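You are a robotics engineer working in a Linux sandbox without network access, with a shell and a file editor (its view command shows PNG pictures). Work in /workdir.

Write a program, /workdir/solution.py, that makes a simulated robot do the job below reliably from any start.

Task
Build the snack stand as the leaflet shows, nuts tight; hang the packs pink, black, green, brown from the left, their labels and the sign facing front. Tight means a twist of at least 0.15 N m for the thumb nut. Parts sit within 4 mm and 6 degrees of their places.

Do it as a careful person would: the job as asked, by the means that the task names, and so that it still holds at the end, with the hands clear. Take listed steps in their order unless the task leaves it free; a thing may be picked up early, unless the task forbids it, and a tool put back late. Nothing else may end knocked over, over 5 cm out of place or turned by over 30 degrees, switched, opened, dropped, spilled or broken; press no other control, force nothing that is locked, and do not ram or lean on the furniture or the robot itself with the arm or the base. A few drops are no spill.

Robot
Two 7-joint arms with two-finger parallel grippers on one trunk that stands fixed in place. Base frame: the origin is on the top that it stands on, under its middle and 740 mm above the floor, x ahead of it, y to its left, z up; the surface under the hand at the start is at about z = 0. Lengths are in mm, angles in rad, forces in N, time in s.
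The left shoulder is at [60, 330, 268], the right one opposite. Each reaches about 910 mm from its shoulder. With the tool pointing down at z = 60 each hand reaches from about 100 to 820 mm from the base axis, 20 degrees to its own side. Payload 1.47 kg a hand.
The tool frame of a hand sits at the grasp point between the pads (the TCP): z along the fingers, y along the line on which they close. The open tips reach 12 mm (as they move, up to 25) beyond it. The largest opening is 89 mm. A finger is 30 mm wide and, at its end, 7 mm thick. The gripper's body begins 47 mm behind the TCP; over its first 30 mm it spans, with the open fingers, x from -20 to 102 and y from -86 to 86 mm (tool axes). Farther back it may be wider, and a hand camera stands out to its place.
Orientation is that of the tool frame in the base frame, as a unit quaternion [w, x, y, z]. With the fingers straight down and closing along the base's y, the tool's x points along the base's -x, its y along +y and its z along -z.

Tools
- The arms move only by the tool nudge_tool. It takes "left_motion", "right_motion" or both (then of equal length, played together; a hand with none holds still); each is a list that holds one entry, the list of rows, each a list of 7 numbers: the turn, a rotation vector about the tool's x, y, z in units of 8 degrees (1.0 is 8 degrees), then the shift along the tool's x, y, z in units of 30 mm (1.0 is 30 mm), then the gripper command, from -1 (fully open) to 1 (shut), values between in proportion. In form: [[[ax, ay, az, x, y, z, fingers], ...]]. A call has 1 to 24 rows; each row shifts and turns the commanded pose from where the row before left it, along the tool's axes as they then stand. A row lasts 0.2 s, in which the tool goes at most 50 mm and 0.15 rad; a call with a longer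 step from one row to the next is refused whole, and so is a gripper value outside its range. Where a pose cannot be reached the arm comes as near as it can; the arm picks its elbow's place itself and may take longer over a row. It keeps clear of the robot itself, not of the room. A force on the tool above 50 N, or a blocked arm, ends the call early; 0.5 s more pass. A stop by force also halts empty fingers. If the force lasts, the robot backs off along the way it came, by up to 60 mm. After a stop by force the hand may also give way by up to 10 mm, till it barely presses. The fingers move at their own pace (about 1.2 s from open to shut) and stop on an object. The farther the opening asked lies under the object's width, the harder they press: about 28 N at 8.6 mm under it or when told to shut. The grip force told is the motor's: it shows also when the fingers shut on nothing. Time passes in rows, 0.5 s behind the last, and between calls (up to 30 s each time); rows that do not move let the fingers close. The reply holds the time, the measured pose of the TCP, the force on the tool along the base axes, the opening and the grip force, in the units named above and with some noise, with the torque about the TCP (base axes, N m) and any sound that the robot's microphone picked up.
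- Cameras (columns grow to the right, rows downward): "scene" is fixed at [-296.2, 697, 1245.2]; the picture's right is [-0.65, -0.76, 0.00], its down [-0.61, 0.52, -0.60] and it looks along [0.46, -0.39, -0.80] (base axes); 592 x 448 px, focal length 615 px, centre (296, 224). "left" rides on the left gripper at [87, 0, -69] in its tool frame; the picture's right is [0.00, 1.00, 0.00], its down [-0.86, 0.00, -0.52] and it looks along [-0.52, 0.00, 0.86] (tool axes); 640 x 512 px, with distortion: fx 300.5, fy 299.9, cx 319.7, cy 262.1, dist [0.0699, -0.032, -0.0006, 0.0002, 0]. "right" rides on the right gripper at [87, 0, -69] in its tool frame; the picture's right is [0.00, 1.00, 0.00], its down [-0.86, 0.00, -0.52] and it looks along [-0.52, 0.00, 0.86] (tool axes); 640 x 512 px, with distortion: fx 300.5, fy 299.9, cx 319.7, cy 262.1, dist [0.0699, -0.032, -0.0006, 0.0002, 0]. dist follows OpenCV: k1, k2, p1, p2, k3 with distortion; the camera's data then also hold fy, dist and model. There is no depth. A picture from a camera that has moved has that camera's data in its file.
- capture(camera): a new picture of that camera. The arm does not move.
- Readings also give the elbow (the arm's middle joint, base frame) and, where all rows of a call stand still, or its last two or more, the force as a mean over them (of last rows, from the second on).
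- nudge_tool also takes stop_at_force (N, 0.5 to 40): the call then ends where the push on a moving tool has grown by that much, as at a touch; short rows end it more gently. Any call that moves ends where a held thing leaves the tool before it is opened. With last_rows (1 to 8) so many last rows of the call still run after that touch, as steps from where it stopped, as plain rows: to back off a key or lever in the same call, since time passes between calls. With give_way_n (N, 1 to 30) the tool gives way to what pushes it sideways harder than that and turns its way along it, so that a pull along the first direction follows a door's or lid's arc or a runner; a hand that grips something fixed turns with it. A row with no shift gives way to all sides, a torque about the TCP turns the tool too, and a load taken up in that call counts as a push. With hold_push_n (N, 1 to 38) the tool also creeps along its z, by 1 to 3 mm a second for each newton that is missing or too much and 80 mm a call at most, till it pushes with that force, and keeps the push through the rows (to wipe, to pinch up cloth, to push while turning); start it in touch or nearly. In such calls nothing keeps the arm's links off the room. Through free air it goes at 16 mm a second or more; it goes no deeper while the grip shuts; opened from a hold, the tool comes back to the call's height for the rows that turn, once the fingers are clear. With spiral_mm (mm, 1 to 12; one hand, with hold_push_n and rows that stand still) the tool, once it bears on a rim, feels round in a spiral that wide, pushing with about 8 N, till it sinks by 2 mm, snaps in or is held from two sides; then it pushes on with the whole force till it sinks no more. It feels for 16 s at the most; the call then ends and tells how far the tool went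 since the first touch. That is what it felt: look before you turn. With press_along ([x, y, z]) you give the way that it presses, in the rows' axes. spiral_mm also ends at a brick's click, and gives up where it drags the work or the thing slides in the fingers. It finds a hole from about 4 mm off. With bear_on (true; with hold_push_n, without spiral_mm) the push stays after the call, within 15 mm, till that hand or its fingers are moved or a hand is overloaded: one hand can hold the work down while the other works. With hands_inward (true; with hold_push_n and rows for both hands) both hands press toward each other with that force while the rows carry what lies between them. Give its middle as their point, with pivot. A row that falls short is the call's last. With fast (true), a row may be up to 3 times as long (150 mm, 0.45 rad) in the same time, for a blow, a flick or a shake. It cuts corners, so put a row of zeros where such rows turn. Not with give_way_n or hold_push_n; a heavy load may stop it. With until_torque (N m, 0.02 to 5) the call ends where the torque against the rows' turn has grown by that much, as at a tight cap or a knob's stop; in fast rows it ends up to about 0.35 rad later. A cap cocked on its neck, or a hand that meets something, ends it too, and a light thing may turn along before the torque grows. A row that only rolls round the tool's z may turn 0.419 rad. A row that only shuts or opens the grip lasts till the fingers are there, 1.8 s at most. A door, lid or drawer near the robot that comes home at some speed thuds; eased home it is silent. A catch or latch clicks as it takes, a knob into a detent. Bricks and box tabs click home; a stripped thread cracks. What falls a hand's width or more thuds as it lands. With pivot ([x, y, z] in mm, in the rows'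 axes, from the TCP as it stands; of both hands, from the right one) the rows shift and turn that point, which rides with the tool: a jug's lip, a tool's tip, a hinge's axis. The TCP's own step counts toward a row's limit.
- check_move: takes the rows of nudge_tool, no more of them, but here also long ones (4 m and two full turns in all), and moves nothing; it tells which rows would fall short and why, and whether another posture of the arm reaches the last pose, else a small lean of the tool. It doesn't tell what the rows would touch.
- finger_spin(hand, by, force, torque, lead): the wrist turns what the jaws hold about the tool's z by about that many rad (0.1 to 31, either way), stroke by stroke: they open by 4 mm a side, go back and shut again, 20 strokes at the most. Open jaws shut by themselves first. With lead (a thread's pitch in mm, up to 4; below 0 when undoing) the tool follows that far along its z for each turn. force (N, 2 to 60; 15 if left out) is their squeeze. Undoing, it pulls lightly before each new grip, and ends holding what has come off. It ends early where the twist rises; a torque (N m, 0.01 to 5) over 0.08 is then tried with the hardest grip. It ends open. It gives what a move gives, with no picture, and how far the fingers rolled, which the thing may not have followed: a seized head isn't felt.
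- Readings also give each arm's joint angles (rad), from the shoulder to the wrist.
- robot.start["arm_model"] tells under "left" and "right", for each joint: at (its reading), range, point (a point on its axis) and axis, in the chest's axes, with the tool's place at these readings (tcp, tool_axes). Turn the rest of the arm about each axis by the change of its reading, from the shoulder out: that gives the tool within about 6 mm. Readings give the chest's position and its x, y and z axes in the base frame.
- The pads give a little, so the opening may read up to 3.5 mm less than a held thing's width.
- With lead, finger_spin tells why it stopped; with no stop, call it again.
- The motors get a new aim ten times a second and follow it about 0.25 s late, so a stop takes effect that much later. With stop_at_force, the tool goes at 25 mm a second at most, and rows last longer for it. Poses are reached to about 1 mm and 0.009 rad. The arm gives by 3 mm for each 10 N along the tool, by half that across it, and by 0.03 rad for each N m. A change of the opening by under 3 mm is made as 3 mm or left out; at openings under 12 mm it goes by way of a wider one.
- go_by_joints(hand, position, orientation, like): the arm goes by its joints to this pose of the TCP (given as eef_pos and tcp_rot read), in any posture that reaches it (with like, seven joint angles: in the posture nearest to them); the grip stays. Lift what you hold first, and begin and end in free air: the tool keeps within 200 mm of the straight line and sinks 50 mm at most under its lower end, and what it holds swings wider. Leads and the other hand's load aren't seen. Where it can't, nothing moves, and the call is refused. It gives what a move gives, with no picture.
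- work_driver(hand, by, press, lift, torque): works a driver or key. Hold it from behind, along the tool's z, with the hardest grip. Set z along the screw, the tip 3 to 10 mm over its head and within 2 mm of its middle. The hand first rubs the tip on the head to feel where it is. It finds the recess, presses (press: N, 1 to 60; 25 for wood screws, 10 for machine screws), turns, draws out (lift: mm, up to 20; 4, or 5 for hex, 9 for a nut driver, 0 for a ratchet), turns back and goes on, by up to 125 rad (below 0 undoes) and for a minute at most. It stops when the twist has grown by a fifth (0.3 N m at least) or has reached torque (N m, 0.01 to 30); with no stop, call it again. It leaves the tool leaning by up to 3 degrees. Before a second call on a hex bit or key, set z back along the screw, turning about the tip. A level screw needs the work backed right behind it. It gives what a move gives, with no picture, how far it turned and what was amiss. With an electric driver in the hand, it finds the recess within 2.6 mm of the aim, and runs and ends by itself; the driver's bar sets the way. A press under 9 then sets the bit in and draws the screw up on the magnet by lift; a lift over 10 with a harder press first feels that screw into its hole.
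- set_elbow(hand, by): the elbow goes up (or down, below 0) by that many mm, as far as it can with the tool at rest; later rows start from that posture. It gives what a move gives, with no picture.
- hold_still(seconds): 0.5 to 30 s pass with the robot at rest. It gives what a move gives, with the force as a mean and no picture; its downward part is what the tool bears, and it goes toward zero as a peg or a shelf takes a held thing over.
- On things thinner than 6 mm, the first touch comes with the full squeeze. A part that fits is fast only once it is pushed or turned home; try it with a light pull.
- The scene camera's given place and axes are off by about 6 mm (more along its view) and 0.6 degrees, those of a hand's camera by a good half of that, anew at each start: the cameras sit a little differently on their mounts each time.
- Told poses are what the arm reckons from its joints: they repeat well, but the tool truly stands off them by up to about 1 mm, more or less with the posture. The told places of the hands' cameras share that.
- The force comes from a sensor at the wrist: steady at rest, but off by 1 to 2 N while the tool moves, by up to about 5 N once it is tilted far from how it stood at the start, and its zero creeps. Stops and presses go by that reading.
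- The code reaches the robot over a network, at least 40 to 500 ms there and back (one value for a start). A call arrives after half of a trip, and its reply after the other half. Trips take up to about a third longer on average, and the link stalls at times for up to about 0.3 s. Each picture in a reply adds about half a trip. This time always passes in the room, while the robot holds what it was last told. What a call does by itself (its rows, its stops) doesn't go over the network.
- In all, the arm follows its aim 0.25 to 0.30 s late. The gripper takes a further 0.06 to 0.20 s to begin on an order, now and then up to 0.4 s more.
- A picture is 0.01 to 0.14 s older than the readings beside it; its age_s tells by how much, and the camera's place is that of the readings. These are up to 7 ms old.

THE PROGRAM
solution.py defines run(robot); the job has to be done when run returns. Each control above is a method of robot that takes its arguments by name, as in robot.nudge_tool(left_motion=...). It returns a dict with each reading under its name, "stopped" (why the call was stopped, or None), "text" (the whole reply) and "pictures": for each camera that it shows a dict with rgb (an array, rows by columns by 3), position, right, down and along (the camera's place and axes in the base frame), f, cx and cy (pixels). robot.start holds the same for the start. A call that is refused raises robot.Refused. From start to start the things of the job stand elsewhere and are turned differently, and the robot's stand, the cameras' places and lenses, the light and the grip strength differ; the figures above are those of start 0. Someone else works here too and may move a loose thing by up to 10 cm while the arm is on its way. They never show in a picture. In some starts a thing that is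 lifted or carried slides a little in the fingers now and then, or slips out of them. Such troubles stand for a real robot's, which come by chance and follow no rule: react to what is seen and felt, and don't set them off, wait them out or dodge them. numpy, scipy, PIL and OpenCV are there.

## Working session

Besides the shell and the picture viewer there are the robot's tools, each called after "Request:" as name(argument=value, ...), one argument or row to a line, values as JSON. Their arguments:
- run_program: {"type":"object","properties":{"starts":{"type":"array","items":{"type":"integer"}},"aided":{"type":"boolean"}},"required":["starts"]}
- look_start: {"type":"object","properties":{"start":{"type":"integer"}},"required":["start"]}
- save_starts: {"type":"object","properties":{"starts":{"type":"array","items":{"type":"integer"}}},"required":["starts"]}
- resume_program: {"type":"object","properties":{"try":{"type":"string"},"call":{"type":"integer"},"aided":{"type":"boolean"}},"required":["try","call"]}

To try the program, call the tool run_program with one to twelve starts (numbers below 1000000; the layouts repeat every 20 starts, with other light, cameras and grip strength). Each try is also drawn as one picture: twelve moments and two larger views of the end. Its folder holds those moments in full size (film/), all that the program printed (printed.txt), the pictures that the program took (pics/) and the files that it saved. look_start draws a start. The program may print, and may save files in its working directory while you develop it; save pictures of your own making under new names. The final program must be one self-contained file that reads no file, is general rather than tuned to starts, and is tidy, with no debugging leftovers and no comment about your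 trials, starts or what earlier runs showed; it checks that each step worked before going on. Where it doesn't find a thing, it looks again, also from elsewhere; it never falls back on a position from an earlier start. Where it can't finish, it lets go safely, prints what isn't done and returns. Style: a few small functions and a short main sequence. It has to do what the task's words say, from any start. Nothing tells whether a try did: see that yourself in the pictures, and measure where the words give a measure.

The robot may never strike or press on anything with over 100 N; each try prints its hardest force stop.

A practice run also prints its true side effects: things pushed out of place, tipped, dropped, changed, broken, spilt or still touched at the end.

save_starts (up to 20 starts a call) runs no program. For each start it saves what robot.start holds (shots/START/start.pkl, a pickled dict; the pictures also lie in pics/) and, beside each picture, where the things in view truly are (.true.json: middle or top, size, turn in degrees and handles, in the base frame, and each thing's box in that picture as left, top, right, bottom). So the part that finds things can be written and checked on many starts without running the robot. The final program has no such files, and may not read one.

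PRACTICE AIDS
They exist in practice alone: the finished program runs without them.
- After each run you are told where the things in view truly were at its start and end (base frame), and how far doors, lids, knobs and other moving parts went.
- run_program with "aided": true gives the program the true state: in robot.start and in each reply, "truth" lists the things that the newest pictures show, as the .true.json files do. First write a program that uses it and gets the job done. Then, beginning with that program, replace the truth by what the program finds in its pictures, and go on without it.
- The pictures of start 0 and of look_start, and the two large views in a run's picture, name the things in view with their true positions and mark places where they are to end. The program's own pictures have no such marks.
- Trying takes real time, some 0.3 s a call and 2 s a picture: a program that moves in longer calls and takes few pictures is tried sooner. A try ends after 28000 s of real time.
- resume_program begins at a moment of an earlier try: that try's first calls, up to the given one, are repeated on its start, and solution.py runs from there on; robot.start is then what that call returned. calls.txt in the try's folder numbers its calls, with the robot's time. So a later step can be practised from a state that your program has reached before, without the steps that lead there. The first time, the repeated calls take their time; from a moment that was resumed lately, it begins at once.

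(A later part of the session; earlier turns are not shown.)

```bash
cd /workdir; cat src/f_parts.py src/g_find.py src/h_hands.py
```

```text
# ---------------------------------------------------------------- the parts (x to the back, y to the left, z up)

SOCKETS = [shift(22.5, y, 36) for y in (190, -190)]
HOLES = [shift(0, y, 0) for y in (190, -190)]
NOTCHES = [shift(0, y, 2.7) for y in (129, 43, -43, -129)]
SLOT = shift(20.55, 0, 8)
POST_STANDS = [shift(0, y, 4) for y in (32, -32)]

SOCKET = [("any", [disc(0, 0, 0, 13)]), ("dark", [disc(0, 0, 0.1, 8.1)])]
BASE = [("teak", [box(-55, 55, -215, 215, 0, 22)]), ("dark", mirrored(disc(22.5, 190, 36, 8.1)))]
BOARD = [("pine", [box(-246, 21, -65, 65, 0, 4), box(-21, 21, -65, 65, 4, 30), box(-67, -61, -60, 60, 4, 30),
                   box(-142, -136, -60, 60, 4, 30)])]
STUD = joined(rod((0, 0, 172), (0, 0, 190.5), 3), disc(0, 0, 193, 2.1))
POST = [("any", [rod((0, 0, 0), (0, 0, 172), 8), STUD]), ("any", [disc(0, 0, 172.1, 8)])]
RAIL_BLOCKS = [box(-2.9, 2.9, -34, 34, 0, 28)] + mirrored(
    box(-2.9, 2.9, 52, 120, 0, 28), box(-2.9, 2.9, 138, 170, 0, 28), box(-13.8, 13.8, 170, 205.8, 0, 8),
    box(15.4, 25.7, 148, 166, 0, 30), box(2.9, 15.4, 148, 166, 0, 8))
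RAIL = [("white", [box(-2.9, 2.9, -170, 170, 0, 22), *RAIL_BLOCKS]), ("light", [lid(block) for block in RAIL_BLOCKS]),
        ("dark", mirrored(disc(0, 190, 8.1, 3.4)))]
SIGN = [("orange", [box(-2, 2, -161, 161, 0, 90)])]
NUT = [("dark", [rod((0, 0, 0), (0, 0, 12), 12.8)]), ("black", [disc(0, 0, 12.1, 3)])]
CHEEK = joined(box(3.7, 7.3, -8.3, 8.3, 3, 19.3), box(5.6, 7.3, -8.3, 8.3, 0, 19.3))
PRONG = [rod((-7.3, 0, 7.9), (-41, 0, 7.9), 1.4, 10), rod((-41, 0, 7.9), (-50, 0, 14.2), 1.4, 10)]
HOOK = [("red", [box(-7.3, 7.3, -8.3, 8.3, 19.3, 30.6)] + mirrored(CHEEK, flip=(-1, 1, 1))), ("any", PRONG)]
LEAFLET = [("white", [box(0, 3, -210, 210, 0, 297)])]
WALLS = [(None, [box(-200, 900, -900, 900, -100, 0), box(680, 900, -900, 900, 0, 1200), box(430, 900, -900, 900, 730, 1200),
                 box(-65, 60, -55, 55, 0, 130), box(-60, 40, -35, 35, 0, 800), box(-80, 160, -70, 70, 760, 1100)])]


def pack_shape(paint):
    """A pack, from the middle of the hole in its header."""
    return [(paint, [box(-1.5, 1.5, -37.7, 37.7, -21, 11.5)]), ("any", [rod((-0.1, 0, 0), (0.1, 0, 0), 6.7)]),
            (None, [joined(box(-1, 1, -37, 37, -133, -23), box(-17, 17, -30, 30, -125, -60))])]


# ---------------------------------------------------------------- finding the parts

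LEVEL = (15, 15, 0.03, 0.01, 0.01, 5)
AROUND = (-90, 90, 0, 180, -135, 135, -45, 45)
BOTH_WAYS = (np.eye(4), turn(Z, 180))
HOOK_LIES = [turn(Z, yaw) @ shift(z=height) @ lie @ shift(z=-15.3) for yaw in range(0, 360, 30) for lie, height in (
    (np.eye(4), 15.3), (turn(X, 90), 8.3), (turn(X, -90), 8.3), (turn(Y, 90), 7.3), (turn(X, 180), 15.3))]
OVERVIEWS = {"left": (((320, 170), 20), ((330, 280), 130), ((330, 290), -90)),
             "right": (((330, -60), 0), ((330, -280), -90), ((350, -220), 180))}


class Part(Thing):
    """A thing to look for: at which heights and how long its paint shows, and the ways in which it may lie there."""

    def __init__(self, name, shape, heights=(), lengths=(0, 0), ways=(), slack=LEVEL, grasps=()):
        super().__init__(name, shape)
        self.heights, self.lengths, self.ways, self.slack = heights, lengths, ways, slack
        self.grasps, self.origin, self.goal, self.misses, self.score = grasps, None, None, [], 0.0
        corners = np.vstack([solid.corners for solid in shape[0][1]])
        self.core = (corners.min(0) + corners.max(0)) / 2

    @property
    def middle(self):
        return apply(self.pose, self.core)

    def spots(self, pictures, share=0.52):
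        return blobs(pictures, self.shape[0][0], self.heights, self.lengths, share)

    def spot(self, pictures):
        """Takes its pose from the pictures, if they show it, and tells whether they do."""
        for share in (0.52, 0.3):
            guesses = [spot @ way for spot in self.spots(pictures, share) for way in self.ways]
            pose, score = best_fit(self, guesses, pictures, self.slack)
            note(self.name, "spot", len(guesses), pose, score)
            if score > 0.55:
                self.rest = pose
                return True
        return False

    def check(self, pictures, slack, about=np.eye(4)):
        """Refines its pose from the pictures, which have to show it where it was."""
        pose, score = fit(self, self.rest, pictures, slack, about, (10, 6, 4, 2.5, 2))
        note(self.name, "check", pose, score, untwist(inv(self.rest) @ pose))
        if score < 0.42:
            raise Failed(f"the {self.name} is not where it was")
        self.rest = pose


def look(arm, target, distance=230.0, lean=25.0, yaws=AROUND, count=2):
    """Pictures of the target from different sides; from farther off and lower down where the arm can't get so near."""
    taken = {}
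    for (farther, lower_down), yaw in itertools.product(((0, 0), (60, 15)), yaws):
        if len(taken) < count and all(abs(wrap(yaw - other)) > 80 for other in taken) \
                and arm.travel(viewing(target, distance + farther, yaw, lean + lower_down)):
            taken[yaw] = arm.capture()
    return list(taken.values())


def park(*arms):
    """Takes arms out of the way. One that is hemmed in waits for the other."""
    def parked(arm):
        side = np.sign(arm.chain.points[0][1])
        pose = pointing((160, 330 * side, 600), -120 * side)
        return norm((arm.aim - pose)[:3, 3]) < 10 or arm.travel(pose)

    for arm in arms:
        if not (parked(arm) or arm.other.asked > 0 and parked(arm.other) and parked(arm)):
            raise Failed(f"the {arm.side} arm finds no free way back")


def overview(arm, turned=0.0):
    """Pictures of the arm's half of the table. The first ones also tell how the camera sits on the hand."""
    arm.grip(89)
    pictures = [picture for (x, y), yaw in OVERVIEWS[arm.side] for picture in look(
        arm, (x, y, 0), 470, 0, yaw + turned + np.array([0, 30, -30, 60, -60]), 1)]
    if arm.mount is MOUNT and len(pictures) > 1:
        arm.grip(14)
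        arm.mount = calibrate([pictures[-1], arm.capture()], pictures)
        arm.grip(89)
    park(arm)
    return pictures


# ---------------------------------------------------------------- taking, carrying and letting go

IN_HAND = (1.5, 0.4, 1.5, 1.0, 3, 1.0)
SPARE = 10.0


def grasp_at(point, width, yaw=0.0, pitch=0.0):
    """The tool pose that has the middle of its fingertips at the point, when the jaws are that far apart."""
    return pointing(point, yaw, pitch) @ shift(z=-tip_reach(width))


def pinches(height, face, width, yaws, pitches, spared=()):
    """Ways to pinch a part about a height on its z, by a face (half width, half height): cost, width and the tool's pose."""
    patch = np.array(list(itertools.product(np.linspace(-face[0], face[0], 9), [0], np.linspace(-face[1], face[1], 9))))
    found = []
    for pitch, aside, depth in itertools.product(pitches, range(-12, 13, 3), np.arange(-4.5, 10, 1.5)):
        pad = pointing((0, 0, 0), 0, pitch) @ shift(aside, 0, depth)
        x, _, z = apply(inv(pad), patch).T
        share = np.mean((np.abs(x) < 14) & (z < 0))
        if share > 0.25 and all(abs(x) > 19 or z > 3 for x, _, z in (apply(inv(pad), (0, 0, up - height)) for up in spared)):
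            found += [(1 / share + abs(aside) / 10, width, flat(height * Z, yaw) @ pad @ shift(z=-tip_reach(width))) for yaw in yaws]
    return found


def leaning(tools):
    """For each tool pose, a cost for its lean; infinite where that is too much."""
    lean = np.degrees(np.arccos(np.clip(-tools[:, 2, 2], -1, 1)))
    return np.where((lean < 57) & (np.abs(tools[:, 2, 1]) < 0.55), lean / 12, np.inf)


def crowding(room, part, tools, widths):
    """For each tool pose at a part, a cost for its lean and the open hand's lack of room; infinite where it won't do."""
    others, costs = [thing for thing in room if thing is not part and thing.name != "clutter"], leaning(tools)
    hands = {width: hand_balls(width + SPARE) for width in set(widths)}
    balls = np.array([placed(tool, hands[width]) for tool, width in zip(tools, widths)])
    for height in (-0.5, 5, 12, 25, 45, 70):
        left = np.isfinite(costs)
        if left.any():
            gaps = clearance(others, balls[left] + (0, 0, height, 0)).min(1)
            costs[left] += np.where(gaps > 0.9, 0.1 * np.maximum(0, 5 - gaps) ** 2 * (height > 0), np.inf)
    return costs


def approach(pose):
    """The poses by which a hand comes to a grasp: high over it, just short of it, and there."""
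    return shift(z=max(45, 98 - pose[2, 3])) @ pose, shift(z=25) @ pose, pose


def plan_grasp(arm, part, goals, skew=0.0, lead=np.eye(4)):
    """A good grasp with which the arm can bring the part to one of the goals: the grasp, its width and that goal.

    With skew the hand comes turned by so many degrees, and the jaws set the part square.
    The lead is a pose beside the goal, in its frame, that has to be in reach too."""
    def reaches(tool):
        key = tuple(np.round(tool[:3] / (0.1, 0.1, 0.1, 60)).flat)
        if key not in hopeless and not len(arm.choices(approach(tool)[0], approach(tool)[1:], 0.06)):
            hopeless.add(key)
        return key not in hopeless

    costs, widths, grasps = map(np.array, zip(*part.grasps))
    tools, hopeless = part.rest @ grasps @ turn(Z, skew), set()
    costs += sum(6 * (norm(((tools - missed) / (1, 1, 1, 30)).reshape(-1, 16)) < 1) for missed in part.misses)
    order = np.argsort(costs + leaning(tools))[:np.isfinite(leaning(tools)).sum()]
    for batch in (order[first:first + 300] for first in range(0, len(order), 300)):
        totals = costs[batch] + crowding(arm.room, part, tools[batch], widths[batch])
        for k in filter(lambda k: reaches(tools[k]), batch[np.argsort(totals)[:np.isfinite(totals).sum()]]):
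            ends = crowding(arm.room, part, np.array(goals) @ grasps[k], [widths[k]] * len(goals))
            for j in np.argsort(ends, kind="stable")[:np.isfinite(ends).sum()]:
                if reaches(goals[j] @ grasps[k]) and reaches(goals[j] @ lead @ grasps[k]):
                    return grasps[k], widths[k], goals[j]
    return None


def take(part, grasps, width, opening, slack, later=()):
    """Grips the part with each of these hands at its grasp (in the part's frame), after a last look from above."""
    part.rest, seen = part.pose, {}
    for arm, grasp in grasps.items():
        arm.grip(opening)
        high, *rest = approach(part.rest @ grasp)
        if not arm.travel(high, rest + [part.rest @ change @ grasp for change in later]):
            part.misses.append(rest[-1])
            raise Failed(f"the {arm.side} hand can't reach the {part.name}")
    for arm, grasp in grasps.items():
        part.check([arm.capture()], slack, frame(part.rest[:3, :3].T, part.core))
        seen[arm] = approach(part.rest @ grasp)
    if not any(move({arm: poses[k] for arm, poses in seen.items()}, step, stop_at_force=6) for k, step in ((1, 5), (2, 3))):
        play({arm: [(arm.aim, 0)] for arm in grasps})
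        if all(-2 < arm.width - width < 2 for arm in grasps):
            part.origin = part.origin if part.grips else part.rest
            for arm, grasp in grasps.items():
                part.grips[arm], arm.narrowest = inv(grasp), width - 2
            return
        play({arm: [(arm.aim, opening)] for arm in grasps})
    part.misses += [poses[2] for poses in seen.values()]
    move({arm: poses[0] for arm, poses in seen.items()}, 12)
    raise Failed(f"the {part.name} was missed")


def carry(part, goal, step=20.0, **options):
    """Moves the hands that hold the part so that it goes straight to the goal."""
    start = part.pose
    count = max(stages(arm.aim, goal @ inv(start) @ arm.aim, step, step / 5) for arm in part.grips)
    return play({arm: [(pose @ inv(start) @ arm.aim, arm.asked) for pose in between(start, goal, count)]
                 for arm in part.grips}, **options)


def bring(part, goals, *then):
    """Takes a part in one hand through free air to the first of the goals that works; the moves after it are in its frame."""
    (arm, grip), = part.grips.items()
    if not any(arm.travel(goal @ inv(grip), [goal @ change @ inv(grip) for change in then], upright=True) for goal in goals):
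        raise Failed(f"there is no free way for the {part.name}")


def actual(part, arm=None):
    """Where a held part is, by the measured place of (one of) its hands."""
    arm = arm or next(iter(part.grips))
    return arm.here @ part.grips[arm]


def regard(arm, part, pictures=None):
    """Measures how the part sits in the hand, also where it has slid. Gives the pictures."""
    pictures, about, held = pictures or [arm.capture()], inv(part.grips[arm]), actual(part, arm)
    pose, score = fit(part, held, pictures, IN_HAND, about, (5, 3, 2, 2))
    note(part.name, "in hand", pose, score, untwist(inv(held @ about) @ pose @ about))
    if score < 0.7:
        slid = [held @ about @ twist((x, 0, z, 0, angle, 0)) @ inv(about)
                for x in (-5, 0, 5) for z in (-4, 0, 4, 8, 12) for angle in (-12, 0, 12)]
        other, better = best_fit(part, slid, pictures, 2 * np.array(IN_HAND), about)
        note(part.name, "slid?", other, better, untwist(inv(held @ about) @ other @ about))
        pose = other if better > score + 0.15 else pose
    part.grips[arm] = inv(arm.here) @ pose
    return pictures


def lower(part, goal, force):
    """Lowers a held part to the goal, or till it bears with that force. Tells how far over the goal it then is."""
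    end = shift(z=-0.55 * force) @ goal
    carry(part, end, np.clip(norm((end - part.pose)[:3, 3]) / 23, 1, 5), stop_at_force=force)
    return actual(part)[2, 3] - goal[2, 3]


def enter(part, goals, depth):
    """Tries one goal after the other, each that deep in an opening, till the part goes in. Gives the one that worked."""
    for goal in goals:
        carry(part, shift(z=max(depth + 2, (part.pose - goal)[2, 3])) @ goal)
        left = lower(part, goal, 3.5)
        note("enter", left)
        if left < depth / 2:
            return goal
        carry(part, shift(z=3) @ part.pose)
    raise Failed(f"the {part.name} doesn't go in")


def press_home(part, seat, force):
    left = lower(part, seat, force)
    note("home", left)
    if abs(left) > 2.8:
        raise Failed(f"the {part.name} doesn't go home")


def dither(goal, x, y, count=13):
    """Poses to try in turn: the goal, then others by steps of x and y along its axes."""
    steps = itertools.product(range(-4, 5) if x else [0], range(-4, 5) if y else [0])
    return [goal @ shift(i * x, j * y) for i, j in sorted(steps, key=norm)[:count]]


def let_go(part, opening, away=60.0):
    """Opens the hands that hold the part and raises them."""
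    hands, part.rest, part.grips = list(part.grips), actual(part), {}
    for arm in hands:
        arm.narrowest = -np.inf
    play({arm: [(arm.aim, opening)] for arm in hands})
    move({arm: shift(z=away) @ arm.aim for arm in hands}, 12)


def verify(part, seat, pictures, slack, limits=(3, 3, 3, 6, 6, 6)):
    """Checks that the pictures show the part at its seat, and counts it as fitted."""
    part.rest, part.fitted = seat, False
    part.check(pictures, slack)
    if (np.abs(untwist(inv(seat) @ part.rest)) > limits).any():
        raise Failed(f"the {part.name} doesn't sit as it should")
    part.fitted = True
```

```bash
cd /workdir; cat src/i_job.py src/j_small.py
```

```text
# ---------------------------------------------------------------- the job

STANDING = (2.5, 1.5, 0.3, 0.05, 0.5, 0.4)
POST_GRASPS = [(abs(wrap(yaw)) / 200, 16.0, grasp_at((0, 0, 143), 16, yaw, pitch) @ shift(z=-back)) for yaw in range(0, 360, 30)
               for pitch, back in ((0, 0), (-15, 0), (15, 0), (-30, 0), (-45, 0), (-45, 5))]
NUT_GRASPS = pinches(6, (3.5, 5.5), 25.6, range(0, 360, 20), range(-36, 37, 12))
HOOK_GRASPS = (pinches(24, (7, 6.5), 16.6, (0, 180), range(-135, 136, 15))
               + pinches(23, (8, 7.5), 14.6, (90, -90), range(-135, 136, 15), [7.9]))
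PACK_WAYS = [flat(136.5 * Z, yaw) for yaw in range(-45, 46, 15)]
PACK_GRASPS = [(0.5 + side / 2 + (7 - depth) / 2, 3.0, shift(0, 25 * side, -depth) @ turn(X, -lean * side) @ grasp_at((0, 0, 0), 3, yaw))
               for side in (1, -1) for lean in range(0, 41, 5) for yaw in (90, -90) for depth in (7, 3, -1)]


class Job:
    """The two arms and all that stands around them."""

    def __init__(self, robot):
        self.base = Part("base", BASE, [20], (380, 470), BOTH_WAYS)
        self.board = Part("parts board", BOARD, [4], (240, 320), [way @ turn(Z, 90) @ shift(112) for way in BOTH_WAYS])
        self.rail = Part("rail", RAIL, [30], (360, 470), [way @ shift(z=14) for way in BOTH_WAYS])
        self.sign = Part("sign", SIGN, [85], (250, 440), [shift(z=5)], (15, 15, 0.1, 0.01, 3, 5))
        self.leaflet = Part("leaflet", LEAFLET, [10], (400, 650), [shift(x, y, 6) @ turn(Y, 30) for x in (-95, -70)
                                                                   for y in (-60, -40, -20, 0)], (20, 20, 1, 1, 2, 3))
        self.posts = [Part("post", POST, grasps=POST_GRASPS) for _ in SOCKETS]
        self.nuts = [Part("thumb nut", NUT, [12], (16, 40), dither(shift(z=2), 7, 7, 9), (6, 6, 3, 8, 8, 1), NUT_GRASPS) for _ in HOLES]
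        self.hooks = [Part("hook", HOOK, [10, 20, 30], (8, 38), [shift(z=2 + 3 * (lie[2, 2] > 0.5)) @ lie for lie in HOOK_LIES], (8, 8, 8, 15, 15, 15), HOOK_GRASPS) for _ in NOTCHES]
        self.packs = [Part(paint + " pack", pack_shape(paint), [143], (55, 100), PACK_WAYS, (8, 8, 1, 1, 1, 8), PACK_GRASPS)
                      for paint in ("pink", "black", "green", "brown")]
        self.side_wall = Thing("side wall", [(None, [box(-500, 900, -400, 0, 0, 1200)])], shift(y=-520))
        self.clutter = Thing("clutter", [(None, [box(130, 680, -700, 700, -300, 0)])], shift(z=215))
        self.walls = Thing("walls", WALLS, np.eye(4))
        self.room = [self.walls, self.side_wall, self.clutter, self.base, self.board, self.rail, self.sign,
                     self.leaflet, *self.posts, *self.nuts, *self.hooks, *self.packs]
        self.parts = [*self.posts, self.rail, *self.nuts, *self.hooks, *self.packs, self.sign]
        self.letdowns, self.surveys, self.troubles, reading = [], 0, (Failed, robot.Refused), dict(robot.start)
        self.left, self.right = self.arms = [Arm(robot, side, reading, self.room) for side in ("left", "right")]
        self.left.other, self.right.other = self.right, self.left


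def lettering(sign, pictures):
    """How strongly print shows on the sign's front, in the picture that has the best view of it."""
    row, found = apply(sign.rest, [[(-2, y, z) for z in range(52, 75, 3)] for y in range(-90, 91)]), []
    for picture in pictures:
        pixels = picture.pixels(row)
        if apply(inv(sign.rest), picture.pose[:3, 3])[0] < -50 and sample(mask_of(picture, "orange"), pixels)[..., 1].all():
            bright = sample(picture.even, pixels).mean((1, 2))
            found.append(np.std(bright[5:] - bright[:-5]) / bright.mean())
    return max(found, default=np.inf)


def search(parts, views):
    """Takes one set of pictures after the other till each of the parts has a place. Gives the last set."""
    for pictures in views:
        parts = [part for part in parts if not part.fitted and not part.spot(pictures) and part.rest is None]
        if not parts:
            return pictures
    raise Failed(f"the {parts[0].name} is not to be seen")


def table_views(job):
    for _ in range(4):
        job.surveys += 1
        yield overview(job.left, 25 * job.surveys - 25) + overview(job.right, 25 * job.surveys - 25)


def tray_views(job, pictures):
    """Close pictures of the packs, wherever the wide ones show their paints."""
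    for turned in (0, 20, -20, 45):
        spots = [spot[:3, 3] for pack in job.packs if not pack.fitted for spot in pack.spots(pictures)
                 if spot[1, 3] < job.base.rest[1, 3] - 230]
        if spots:
            middle = np.mean(spots, 0) + 130 * Z
            job.side_wall.rest = shift(y=min(job.side_wall.rest[1, 3], middle[1] - 200))
            yield look(job.right, middle, 280 + turned, 40, turned + np.array([180, 0, 150, 30, -150, -30]))
        pictures = overview(job.right, turned + 15)
        yield pictures


def survey(job):
    """Finds the parts on the table. What is already built goes with the base."""
    before, job.clutter.rest = job.base.rest, shift(z=215)
    pictures = search((job.base, job.board, job.rail, job.sign, job.leaflet), table_views(job))
    if before is None and lettering(job.sign, pictures) < 0.06:
        job.sign.rest, job.sign.ways = job.sign.rest @ turn(Z, 180), [way @ turn(Z, 180) for way in job.sign.ways]
    if before is not None and norm((job.base.rest - before)[:3, 3]) > 5:
        for part in (part for part in job.parts if part.fitted):
            part.rest = job.base.rest @ inv(before) @ part.rest
    for post, stand in zip(job.posts, POST_STANDS):
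        post.rest = post.rest if post.fitted else job.board.rest @ stand
    round_up(job, pictures)
    if not job.packs[-1].fitted:
        search(job.packs, tray_views(job, pictures[-3:]))
        park(job.right)
    job.clutter.rest = shift(z=58)


# ---------------------------------------------------------------- posts, rail and sign

def set_post(job, post, place):
    arm, socket = job.left, Part("socket", SOCKET)
    socket.rest = job.base.rest @ place
    if not post.grips:
        post.check(look(arm, apply(post.rest, (0, 0, 170)), 200, 25, (-90, 0, 90)), (2, 2, 0.5, 1, 1, 0.1))
        goals = [flat(socket.rest[:3, 3] + 15 * Z, yaw) for yaw in sorted(range(-180, 180, 30), key=abs)]
        if not (plan := plan_grasp(arm, post, goals)):
            raise Failed("there is no room to grasp the post")
        grasp, width, post.goal = plan
        take(post, {arm: grasp}, width, 32, (1, 1, 0.3, 0.5, 0.5, 0.1))
        carry(post, shift(z=70) @ post.pose, 8)
    bring(post, [shift(z=30) @ post.goal @ turn(Z, yaw) for yaw in (0, -30, 30)], shift(z=-75))
    carry(post, shift(z=-30) @ post.pose, 5, stop_at_force=5)
    socket.check(regard(arm, post), (3, 3, 0.1, 0.1, 0.1, 0.1))
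    goal = enter(post, dither(flat(socket.rest[:3, 3] - 7 * Z, yaw_of(post.pose)), 0.8, 0.8), 7)
    press_home(post, shift(z=-23) @ goal, 8)
    let_go(post, 30)
    verify(post, flat(socket.rest[:3, 3] - 30 * Z), [arm.capture()], (1, 1, 1, 0.5, 0.5, 0.1), (4, 4, 3, 3, 3, 9))


def lift_long(job, part, seat, height, width):
    """Takes the rail or the sign in both hands, the right way round, and holds it just behind and over its seat."""
    sides = np.sign(seat[1, 1]) * np.array([1, -1])
    grasps = {arm: grasp_at((0, 95 * side, height), width, -90 * side) for arm, side in zip(job.arms, sides)}
    aside, slack = seat @ shift(32, 0, 34), (3, 3, 0.3, 0.03, 2, 1)
    if not part.grips:
        raised = shift(z=215 - part.rest[2, 3]) @ part.rest
        if part.rest[1, 1] * seat[1, 1] > 0:
            take(part, grasps, width, 14, slack, [inv(part.rest) @ pose for pose in (raised, aside)])
        else:
            take(part, {job.left: grasps[job.left]}, width, 14, slack, [inv(part.rest) @ raised])
        carry(part, shift(z=32) @ part.pose, 4)
        carry(part, shift(z=215 - part.pose[2, 3]) @ part.pose)
    if len(part.grips) == 1:
        free = next(arm for arm in job.arms if arm not in part.grips)
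        park(free)
        meeting = shift(30, 0, 30) @ aside
        bring(part, [meeting], inv(meeting) @ seat)
        regard(free.other, part)
        carry(part, meeting)
        take(part, {free: grasps[free]}, width, 14, slack, [inv(meeting) @ seat])
    carry(part, shift(z=max(0, (aside - part.pose)[2, 3])) @ part.pose)
    carry(part, aside)


def bridge(job, part, seat, half, depth, marks, step):
    """Lowers a long part by that depth into a seat at each of its ends, the left one first.

    For each hand, a mark is a part that shows where the seat is, the seat's point on it and how far that part may be off."""
    def spanning(left, right, at, side):
        along = unit(left - right) * facing
        back = unit(np.cross(along, Z))
        return frame(np.c_[back, along, np.cross(back, along)], at - side * facing * half * along)

    def near(point, x, y):
        return [pose[:3, 3] for pose in dither(frame(seat[:3, :3], point), x, y, 21)]

    facing, rims = np.sign(seat[1, 1]), []
    for arm, side, (mark, point, slack) in zip(job.arms, (1, -1), marks):
        mark.check(regard(arm, part), slack)
        rims.append(apply(mark.rest, point))
    for k, (arm, side) in enumerate(zip(job.arms, (1, -1))):
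        end = (0, side * facing * half, 0)
        rims[k] = np.r_[(rims[k] + apply(actual(part), end) - apply(actual(part, arm), end))[:2], seat[2, 3] + depth]
    (left, right), inward = rims, 0 if step[1] else 3
    note("rims", left, right, norm(left - right))
    goal = enter(part, [spanning(left, right + 9 * Z, end - 7 * Z, 1) @ shift(y=-inward * facing) for end in near(left, *step)], 7)
    left = apply(goal, (0, facing * half, -9))
    goal = enter(part, [spanning(left, end - 7 * Z, end - 7 * Z, -1) for end in near(right, step[0], 1.0)], 7)
    seat = flat(np.r_[goal[:2, 3], seat[2, 3]], yaw_of(goal))
    carry(part, shift(z=depth - 16) @ seat, 2, stop_at_force=8)
    press_home(part, seat, 8)
    let_go(part, 20)
    verify(part, seat, [arm.capture() for arm in job.arms], (2, 2, 2, 0.5, 2, 0.5), (4, 4, 3, 1, 6, 2))


def set_rail(job, rail):
    seat = job.base.rest @ shift(22.5, 0, 178)
    lift_long(job, rail, seat, 16.5, 5.8)
    posts = sorted(job.posts, key=lambda post: -post.rest[1, 3])
    bridge(job, rail, seat, 190, 21, [(post, (0, 0, 193), (1.5, 1.5, 0.2, 0.7, 0.7, 0.1)) for post in posts], (1.2, 1.2))


def set_sign(job, sign):
    seat = job.rail.rest @ SLOT
    if not sign.grips:
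        park(*job.arms)
    lift_long(job, sign, seat, 72, 4)
    ends = [apply(SLOT, (0, 161 * side * np.sign(seat[1, 1]), 22)) for side in (1, -1)]
    bridge(job, sign, seat, 161, 22, [(job.rail, end, STANDING) for end in ends], (0.6, 0))


# ---------------------------------------------------------------- nuts and hooks

def settle(job, part):
    """Sets a small part down on what lies right under it: pictures tell its height less well than its place."""
    gaps = []
    for ground in (job.walls, job.board, job.base):
        points, (low, high) = apply(inv(ground.rest) @ part.rest, part.balls()[:, None, :3]), ground.bounds.swapaxes(0, 1)
        gaps += list((points - high)[((points > low) & (points < high))[..., :2].all(-1), 2])
    part.rest = shift(z=-min((gap for gap in gaps if abs(gap) < 3.8), default=0)) @ part.rest


def sightings(job, model, pictures, near, reach):
    """The scores and poses at which the pictures show a small part like the model, within that reach of a place."""
    seeds, found = [], []
    for spot in model.spots(pictures) + model.spots(pictures, 0.3):
        if norm(spot[:2, 3] - near[:2]) < reach and all(norm(spot[:3, 3] - seed) > 7 for seed in seeds):
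            seeds.append(spot[:3, 3])
            levels = [0] + [top - 2 for ground, top in ((job.base, 22), (job.board, 30)) if ground.distance(seeds[-1] + top * Z) < 8]
            pose, score = best_fit(model, [shift(z=z) @ spot @ way for z in levels for way in model.ways], pictures, model.slack)
            depth, across, _ = apply(inv(job.leaflet.rest) @ pose, model.core)
            if score > 0.2 and -8 < apply(pose, model.core)[2] < 70 and (depth < -12 or abs(across) > 215):
                found.append((score, pose))
    return found


def round_up(job, pictures, near=np.zeros(3), reach=np.inf):
    """Gives the loose nuts and hooks, the likeliest first, the places at which the pictures show them within that reach."""
    def rank(entry):
        middle = apply(entry[1], kind[0].core)
        return job.board.distance(middle, 999.0) / 2000 + sum(norm(middle - place) < 15 for place in job.letdowns) / 4 - entry[0]

    for kind in (job.nuts, job.hooks):
        loose = [part for part in kind if not part.fitted]
        found = sightings(job, kind[0], pictures, near, reach + 15) if loose else []
        found += [(min(part.score, 0.5), part.rest) for part in loose if part.rest is not None and norm(part.middle - near) > reach]
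        found.sort(key=lambda entry: -entry[0])
        middles = [apply(pose, kind[0].core) for _, pose in found]
        found = [(score, pose) for k, (score, pose) in enumerate(found)
                 if all(norm(middles[k] - other) > (13 if score >= 0.5 else 22) for other in middles[:k])]
        for part, (part.score, part.rest) in zip(loose, sorted(found, key=rank) + 4 * [(0.0, None)]):
            if part.rest is not None:
                settle(job, part)
                note("round up", part.name, part.middle.round(), part.rest, part.score)


def inspect(job, kind):
    """Looks at the likeliest loose part of a kind from close by, or for it anew. Gives those that it could measure."""
    first = next(part for part in kind if not part.fitted)
    for attempt in range(6):
        if first.rest is not None:
            near = first.middle
            round_up(job, look(job.left, near, yaws=np.array(AROUND) + 25 * attempt, count=3), near, 60)
            if measured := [part for part in kind if not part.fitted and part.score > 0.55]:
                return measured
            job.letdowns.append(near)
        if first.rest is None or attempt % 2:
            round_up(job, overview(job.left, 40 * attempt) + (overview(job.right, 40 * attempt) if attempt else []))
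    raise Failed(f"a {first.name} is not to be found")


def offer(part, goal):
    """Carries a part to just beside its goal, where the camera sees both. Gives the picture."""
    (arm, grip), = part.grips.items()
    poses = approach(goal @ inv(grip))
    if not any(arm.travel(frame(at=-aside * unit(poses[0][:3, 0] * (1, 1, 0))) @ poses[0], poses) for aside in (25, 12, 0)):
        raise Failed(f"there is no free way for the {part.name}")
    return regard(arm, part)


def choose(job, measured, seats, lies):
    """One of the measured parts with a plan for it: to a seat, else onto the posts' block to be taken anew, upright if possible."""
    small = job.nuts + job.hooks + [job.walls]
    for skew, aim, part in itertools.product((0, 7, -7, 14, -14), ("seat", "upright", "lying"), measured):
        stops = [job.board.rest @ shift(z=30) @ lie for lie in lies]
        stops = [stop for stop in stops if clearance(small, placed(stop, part.balls()), [part]).min() > 3]
        goals = {"seat": seats if skew == 0 else [], "upright": [stop for stop in stops if stop[2, 2] > 0.9],
                 "lying": [stop for stop in stops if stop[1, 2] > 0.8 and (part.middle[2] < 33 or part.rest[1, 2] < 0.7)]}[aim]
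        if goals and (plan := plan_grasp(job.left, part, goals, skew)):
            note("plan", aim, skew, plan[1], part.rest @ plan[0], plan[2] @ plan[0])
            return part, aim == "seat", skew, plan
    job.letdowns += [part.middle for part in measured]
    raise Failed(f"there is no room to grasp a {measured[0].name}")


def fetch(job, part, kind, seats, lies):
    """Takes a loose part of a kind so that it can go to one of the seats, and notes that seat as its goal."""
    arm = job.left
    for _ in range(4):
        measured = inspect(job, kind)
        arm.grip(part.grasps[0][1] + SPARE)
        chosen, direct, skew, (grasp, width, part.goal) = choose(job, measured, seats, lies)
        part.rest, chosen.rest = chosen.rest, part.rest
        take(part, {arm: grasp @ turn(Z, skew)}, width, width + SPARE, (2, 2, 0.1, 1, 1, 3))
        part.grips[arm] = inv(grasp)
        carry(part, shift(z=24) @ part.pose, 4)
        arm.move(shift(z=max(30, 115 - arm.aim[2, 3])) @ arm.aim)
        if direct:
            return
        offer(part, part.goal)
        carry(part, shift(z=15) @ part.goal)
        lower(part, part.goal, 2.5)
        let_go(part, width + SPARE)
    raise Failed(f"the {part.name} can't be turned as needed")


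def set_nut(job, nut, hole):
    """Sets a nut on the stud in a hole of the rail, down to where the thread begins."""
    park(job.right)
    if not nut.grips:
        fetch(job, nut, job.nuts, [job.rail.rest @ hole @ flat(14 * Z, yaw) for yaw in range(0, 360, 20)], [np.eye(4)])
    pictures = offer(nut, nut.goal)
    job.rail.check(pictures, STANDING)
    post, score = fit(Thing("post", [("any", [STUD])]), job.rail.rest @ hole @ shift(z=-172), pictures,
                  (0.5, 0.5, 0.1, 0.01, 0.01, 0.01), reaches=(4, 2.5, 2), spacing=1.5)
    note("stud", score, untwist(inv(job.rail.rest @ hole @ shift(z=-172)) @ post))
    seat = enter(nut, dither(flat(apply(post, (0, 0, 186)), yaw_of(nut.goal)), 0.9, 0.9), 7)
    let_go(nut, 36)
    verify(nut, seat, [job.left.capture()], (1, 1, 3, 2, 2, 0.1))


def tighten(job, nut, hole):
    """Runs a nut down in short strokes, for the rail leaves the fingers little room, and tightens it.

    Each stroke presses down, so that the loose post doesn't turn along."""
    def tool(angle, press=0.0):
        return shift(z=-press) @ start @ turn(Z, angle)

    plate = job.rail.rest @ hole @ shift(z=8)
    arm = job.left if plate[1, 3] > job.rail.rest[1, 3] else job.right
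    park(arm.other)
    grasp = grasp_at(np.r_[nut.rest[:2, 3], plate[2, 3] + 5], 26, yaw_of(plate) - 90 * np.sign(hole[1, 3]) + 23)
    take(nut, {arm: inv(nut.rest) @ grasp}, 25.6, 34, (2, 2, 0.3, 0.1, 0.1, 0.1), [turn(Z, -46)])
    nut.grips, start, most = {}, arm.aim, 0.0
    stroke = [(tool(0), 0), (tool(0, 4), 0), (tool(23, 4), 0), (tool(46, 4), 0),
              (tool(46), 0), (tool(46), 33), (tool(23), 33), (tool(0), 33)]
    for _ in range(25):
        if play({arm: 3 * stroke}, until_torque=0.12):
            arm.grip(33)
            arm.move(start)
            zero = arm.torque[2]
            play({arm: stroke[:2]})
            for angle in range(4, 46, 4):
                arm.move(tool(angle, 4))
                if (most := max(most, arm.torque[2] - zero)) > 0.28:
                    break
            arm.move(shift(z=4) @ arm.aim)
            arm.grip(33)
            arm.move(start)
            if most > 0.2:
                break
    arm.narrowest = -np.inf
    arm.move(shift(z=60) @ start, 12)
    note("twist", most)
    verify(nut, flat(np.r_[nut.rest[:2, 3], plate[2, 3]]), [arm.capture()], (1.5, 1.5, 3, 1, 1, 0.1))
    if most <= 0.2:
        raise Failed("a nut doesn't get tight")


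def set_hook(job, hook, notch):
    """Sets a hook astride the rail, then into its notch."""
    park(job.right)
    if not hook.grips:
        fetch(job, hook, job.hooks, [job.rail.rest @ notch], HOOK_LIES)
    job.rail.check(offer(hook, job.rail.rest @ notch), STANDING)
    astride = enter(hook, dither(job.rail.rest @ notch @ shift(z=8), 1, 0, 7), 17)
    enter(hook, dither(astride @ shift(z=-8), 0, 1), 6)
    let_go(hook, 24)
    verify(hook, job.rail.rest @ notch, [job.left.capture()], (1.5, 2, 2, 3, 3, 3), (3, 3, 3, 6, 8, 8))


# ---------------------------------------------------------------- packs

HOVERING = np.array([-84, 0, 59])
THREADING = ((-62, 0, 14), (-50, 0, 14), (-39, 0, 8), (-25.5, 0, 8))
HANGING = np.array([-25.5, 0, 2.7])


def set_pack(job, pack, hook, notch):
    """The right hand threads a pack on a hook, while the left one's camera looks on."""
    def at(point):
        return frame(job.rail.rest[:3, :3], apply(hook.rest, point))

    arm, hook.rest = job.right, job.rail.rest @ notch
    park(job.left)
    if not pack.grips:
        if not (plan := plan_grasp(arm, pack, [at(HANGING)], lead=frame(at=HOVERING - HANGING - 45 * Z))):
            raise Failed(f"there is no room to grasp the {pack.name}")
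        take(pack, {arm: plan[0]}, 3.0, 20, (3, 1, 0.3, 0.3, 1, 3), [shift(z=165)])
        carry(pack, shift(z=165) @ pack.pose, 10)
    bring(pack, [at(HOVERING)], *(frame(at=point - HOVERING) for point in (THREADING[0], HANGING)))
    carry(pack, at(THREADING[0]), 5, stop_at_force=3)
    job.left.grip(14)
    yaws = (-150, -135, 180, -120) if arm.aim[1, 3] < pack.pose[1, 3] else (165, 180, -165, -150, -135)
    pictures = look(job.left, pack.pose[:3, 3], 290, 55, yaws, 1)
    hook.check(regard(arm, pack, pictures), (2, 1, 0.5, 1, 2, 3))
    carry(pack, at(THREADING[0]))
    if any(carry(pack, at(point), 2, stop_at_force=3) for point in THREADING[1:]) \
            or lower(pack, at(HANGING - 8 * Z), 3) < 2:
        for point in (*THREADING[::-1], HOVERING):
            carry(pack, at(point))
        raise Failed(f"the {pack.name} missed its hook")
    let_go(pack, 14)
    verify(pack, at(HANGING), [job.left.capture()], (6, 2, 2, 4, 4, 6), (15, 6, 5, 12, 12, 25))
```

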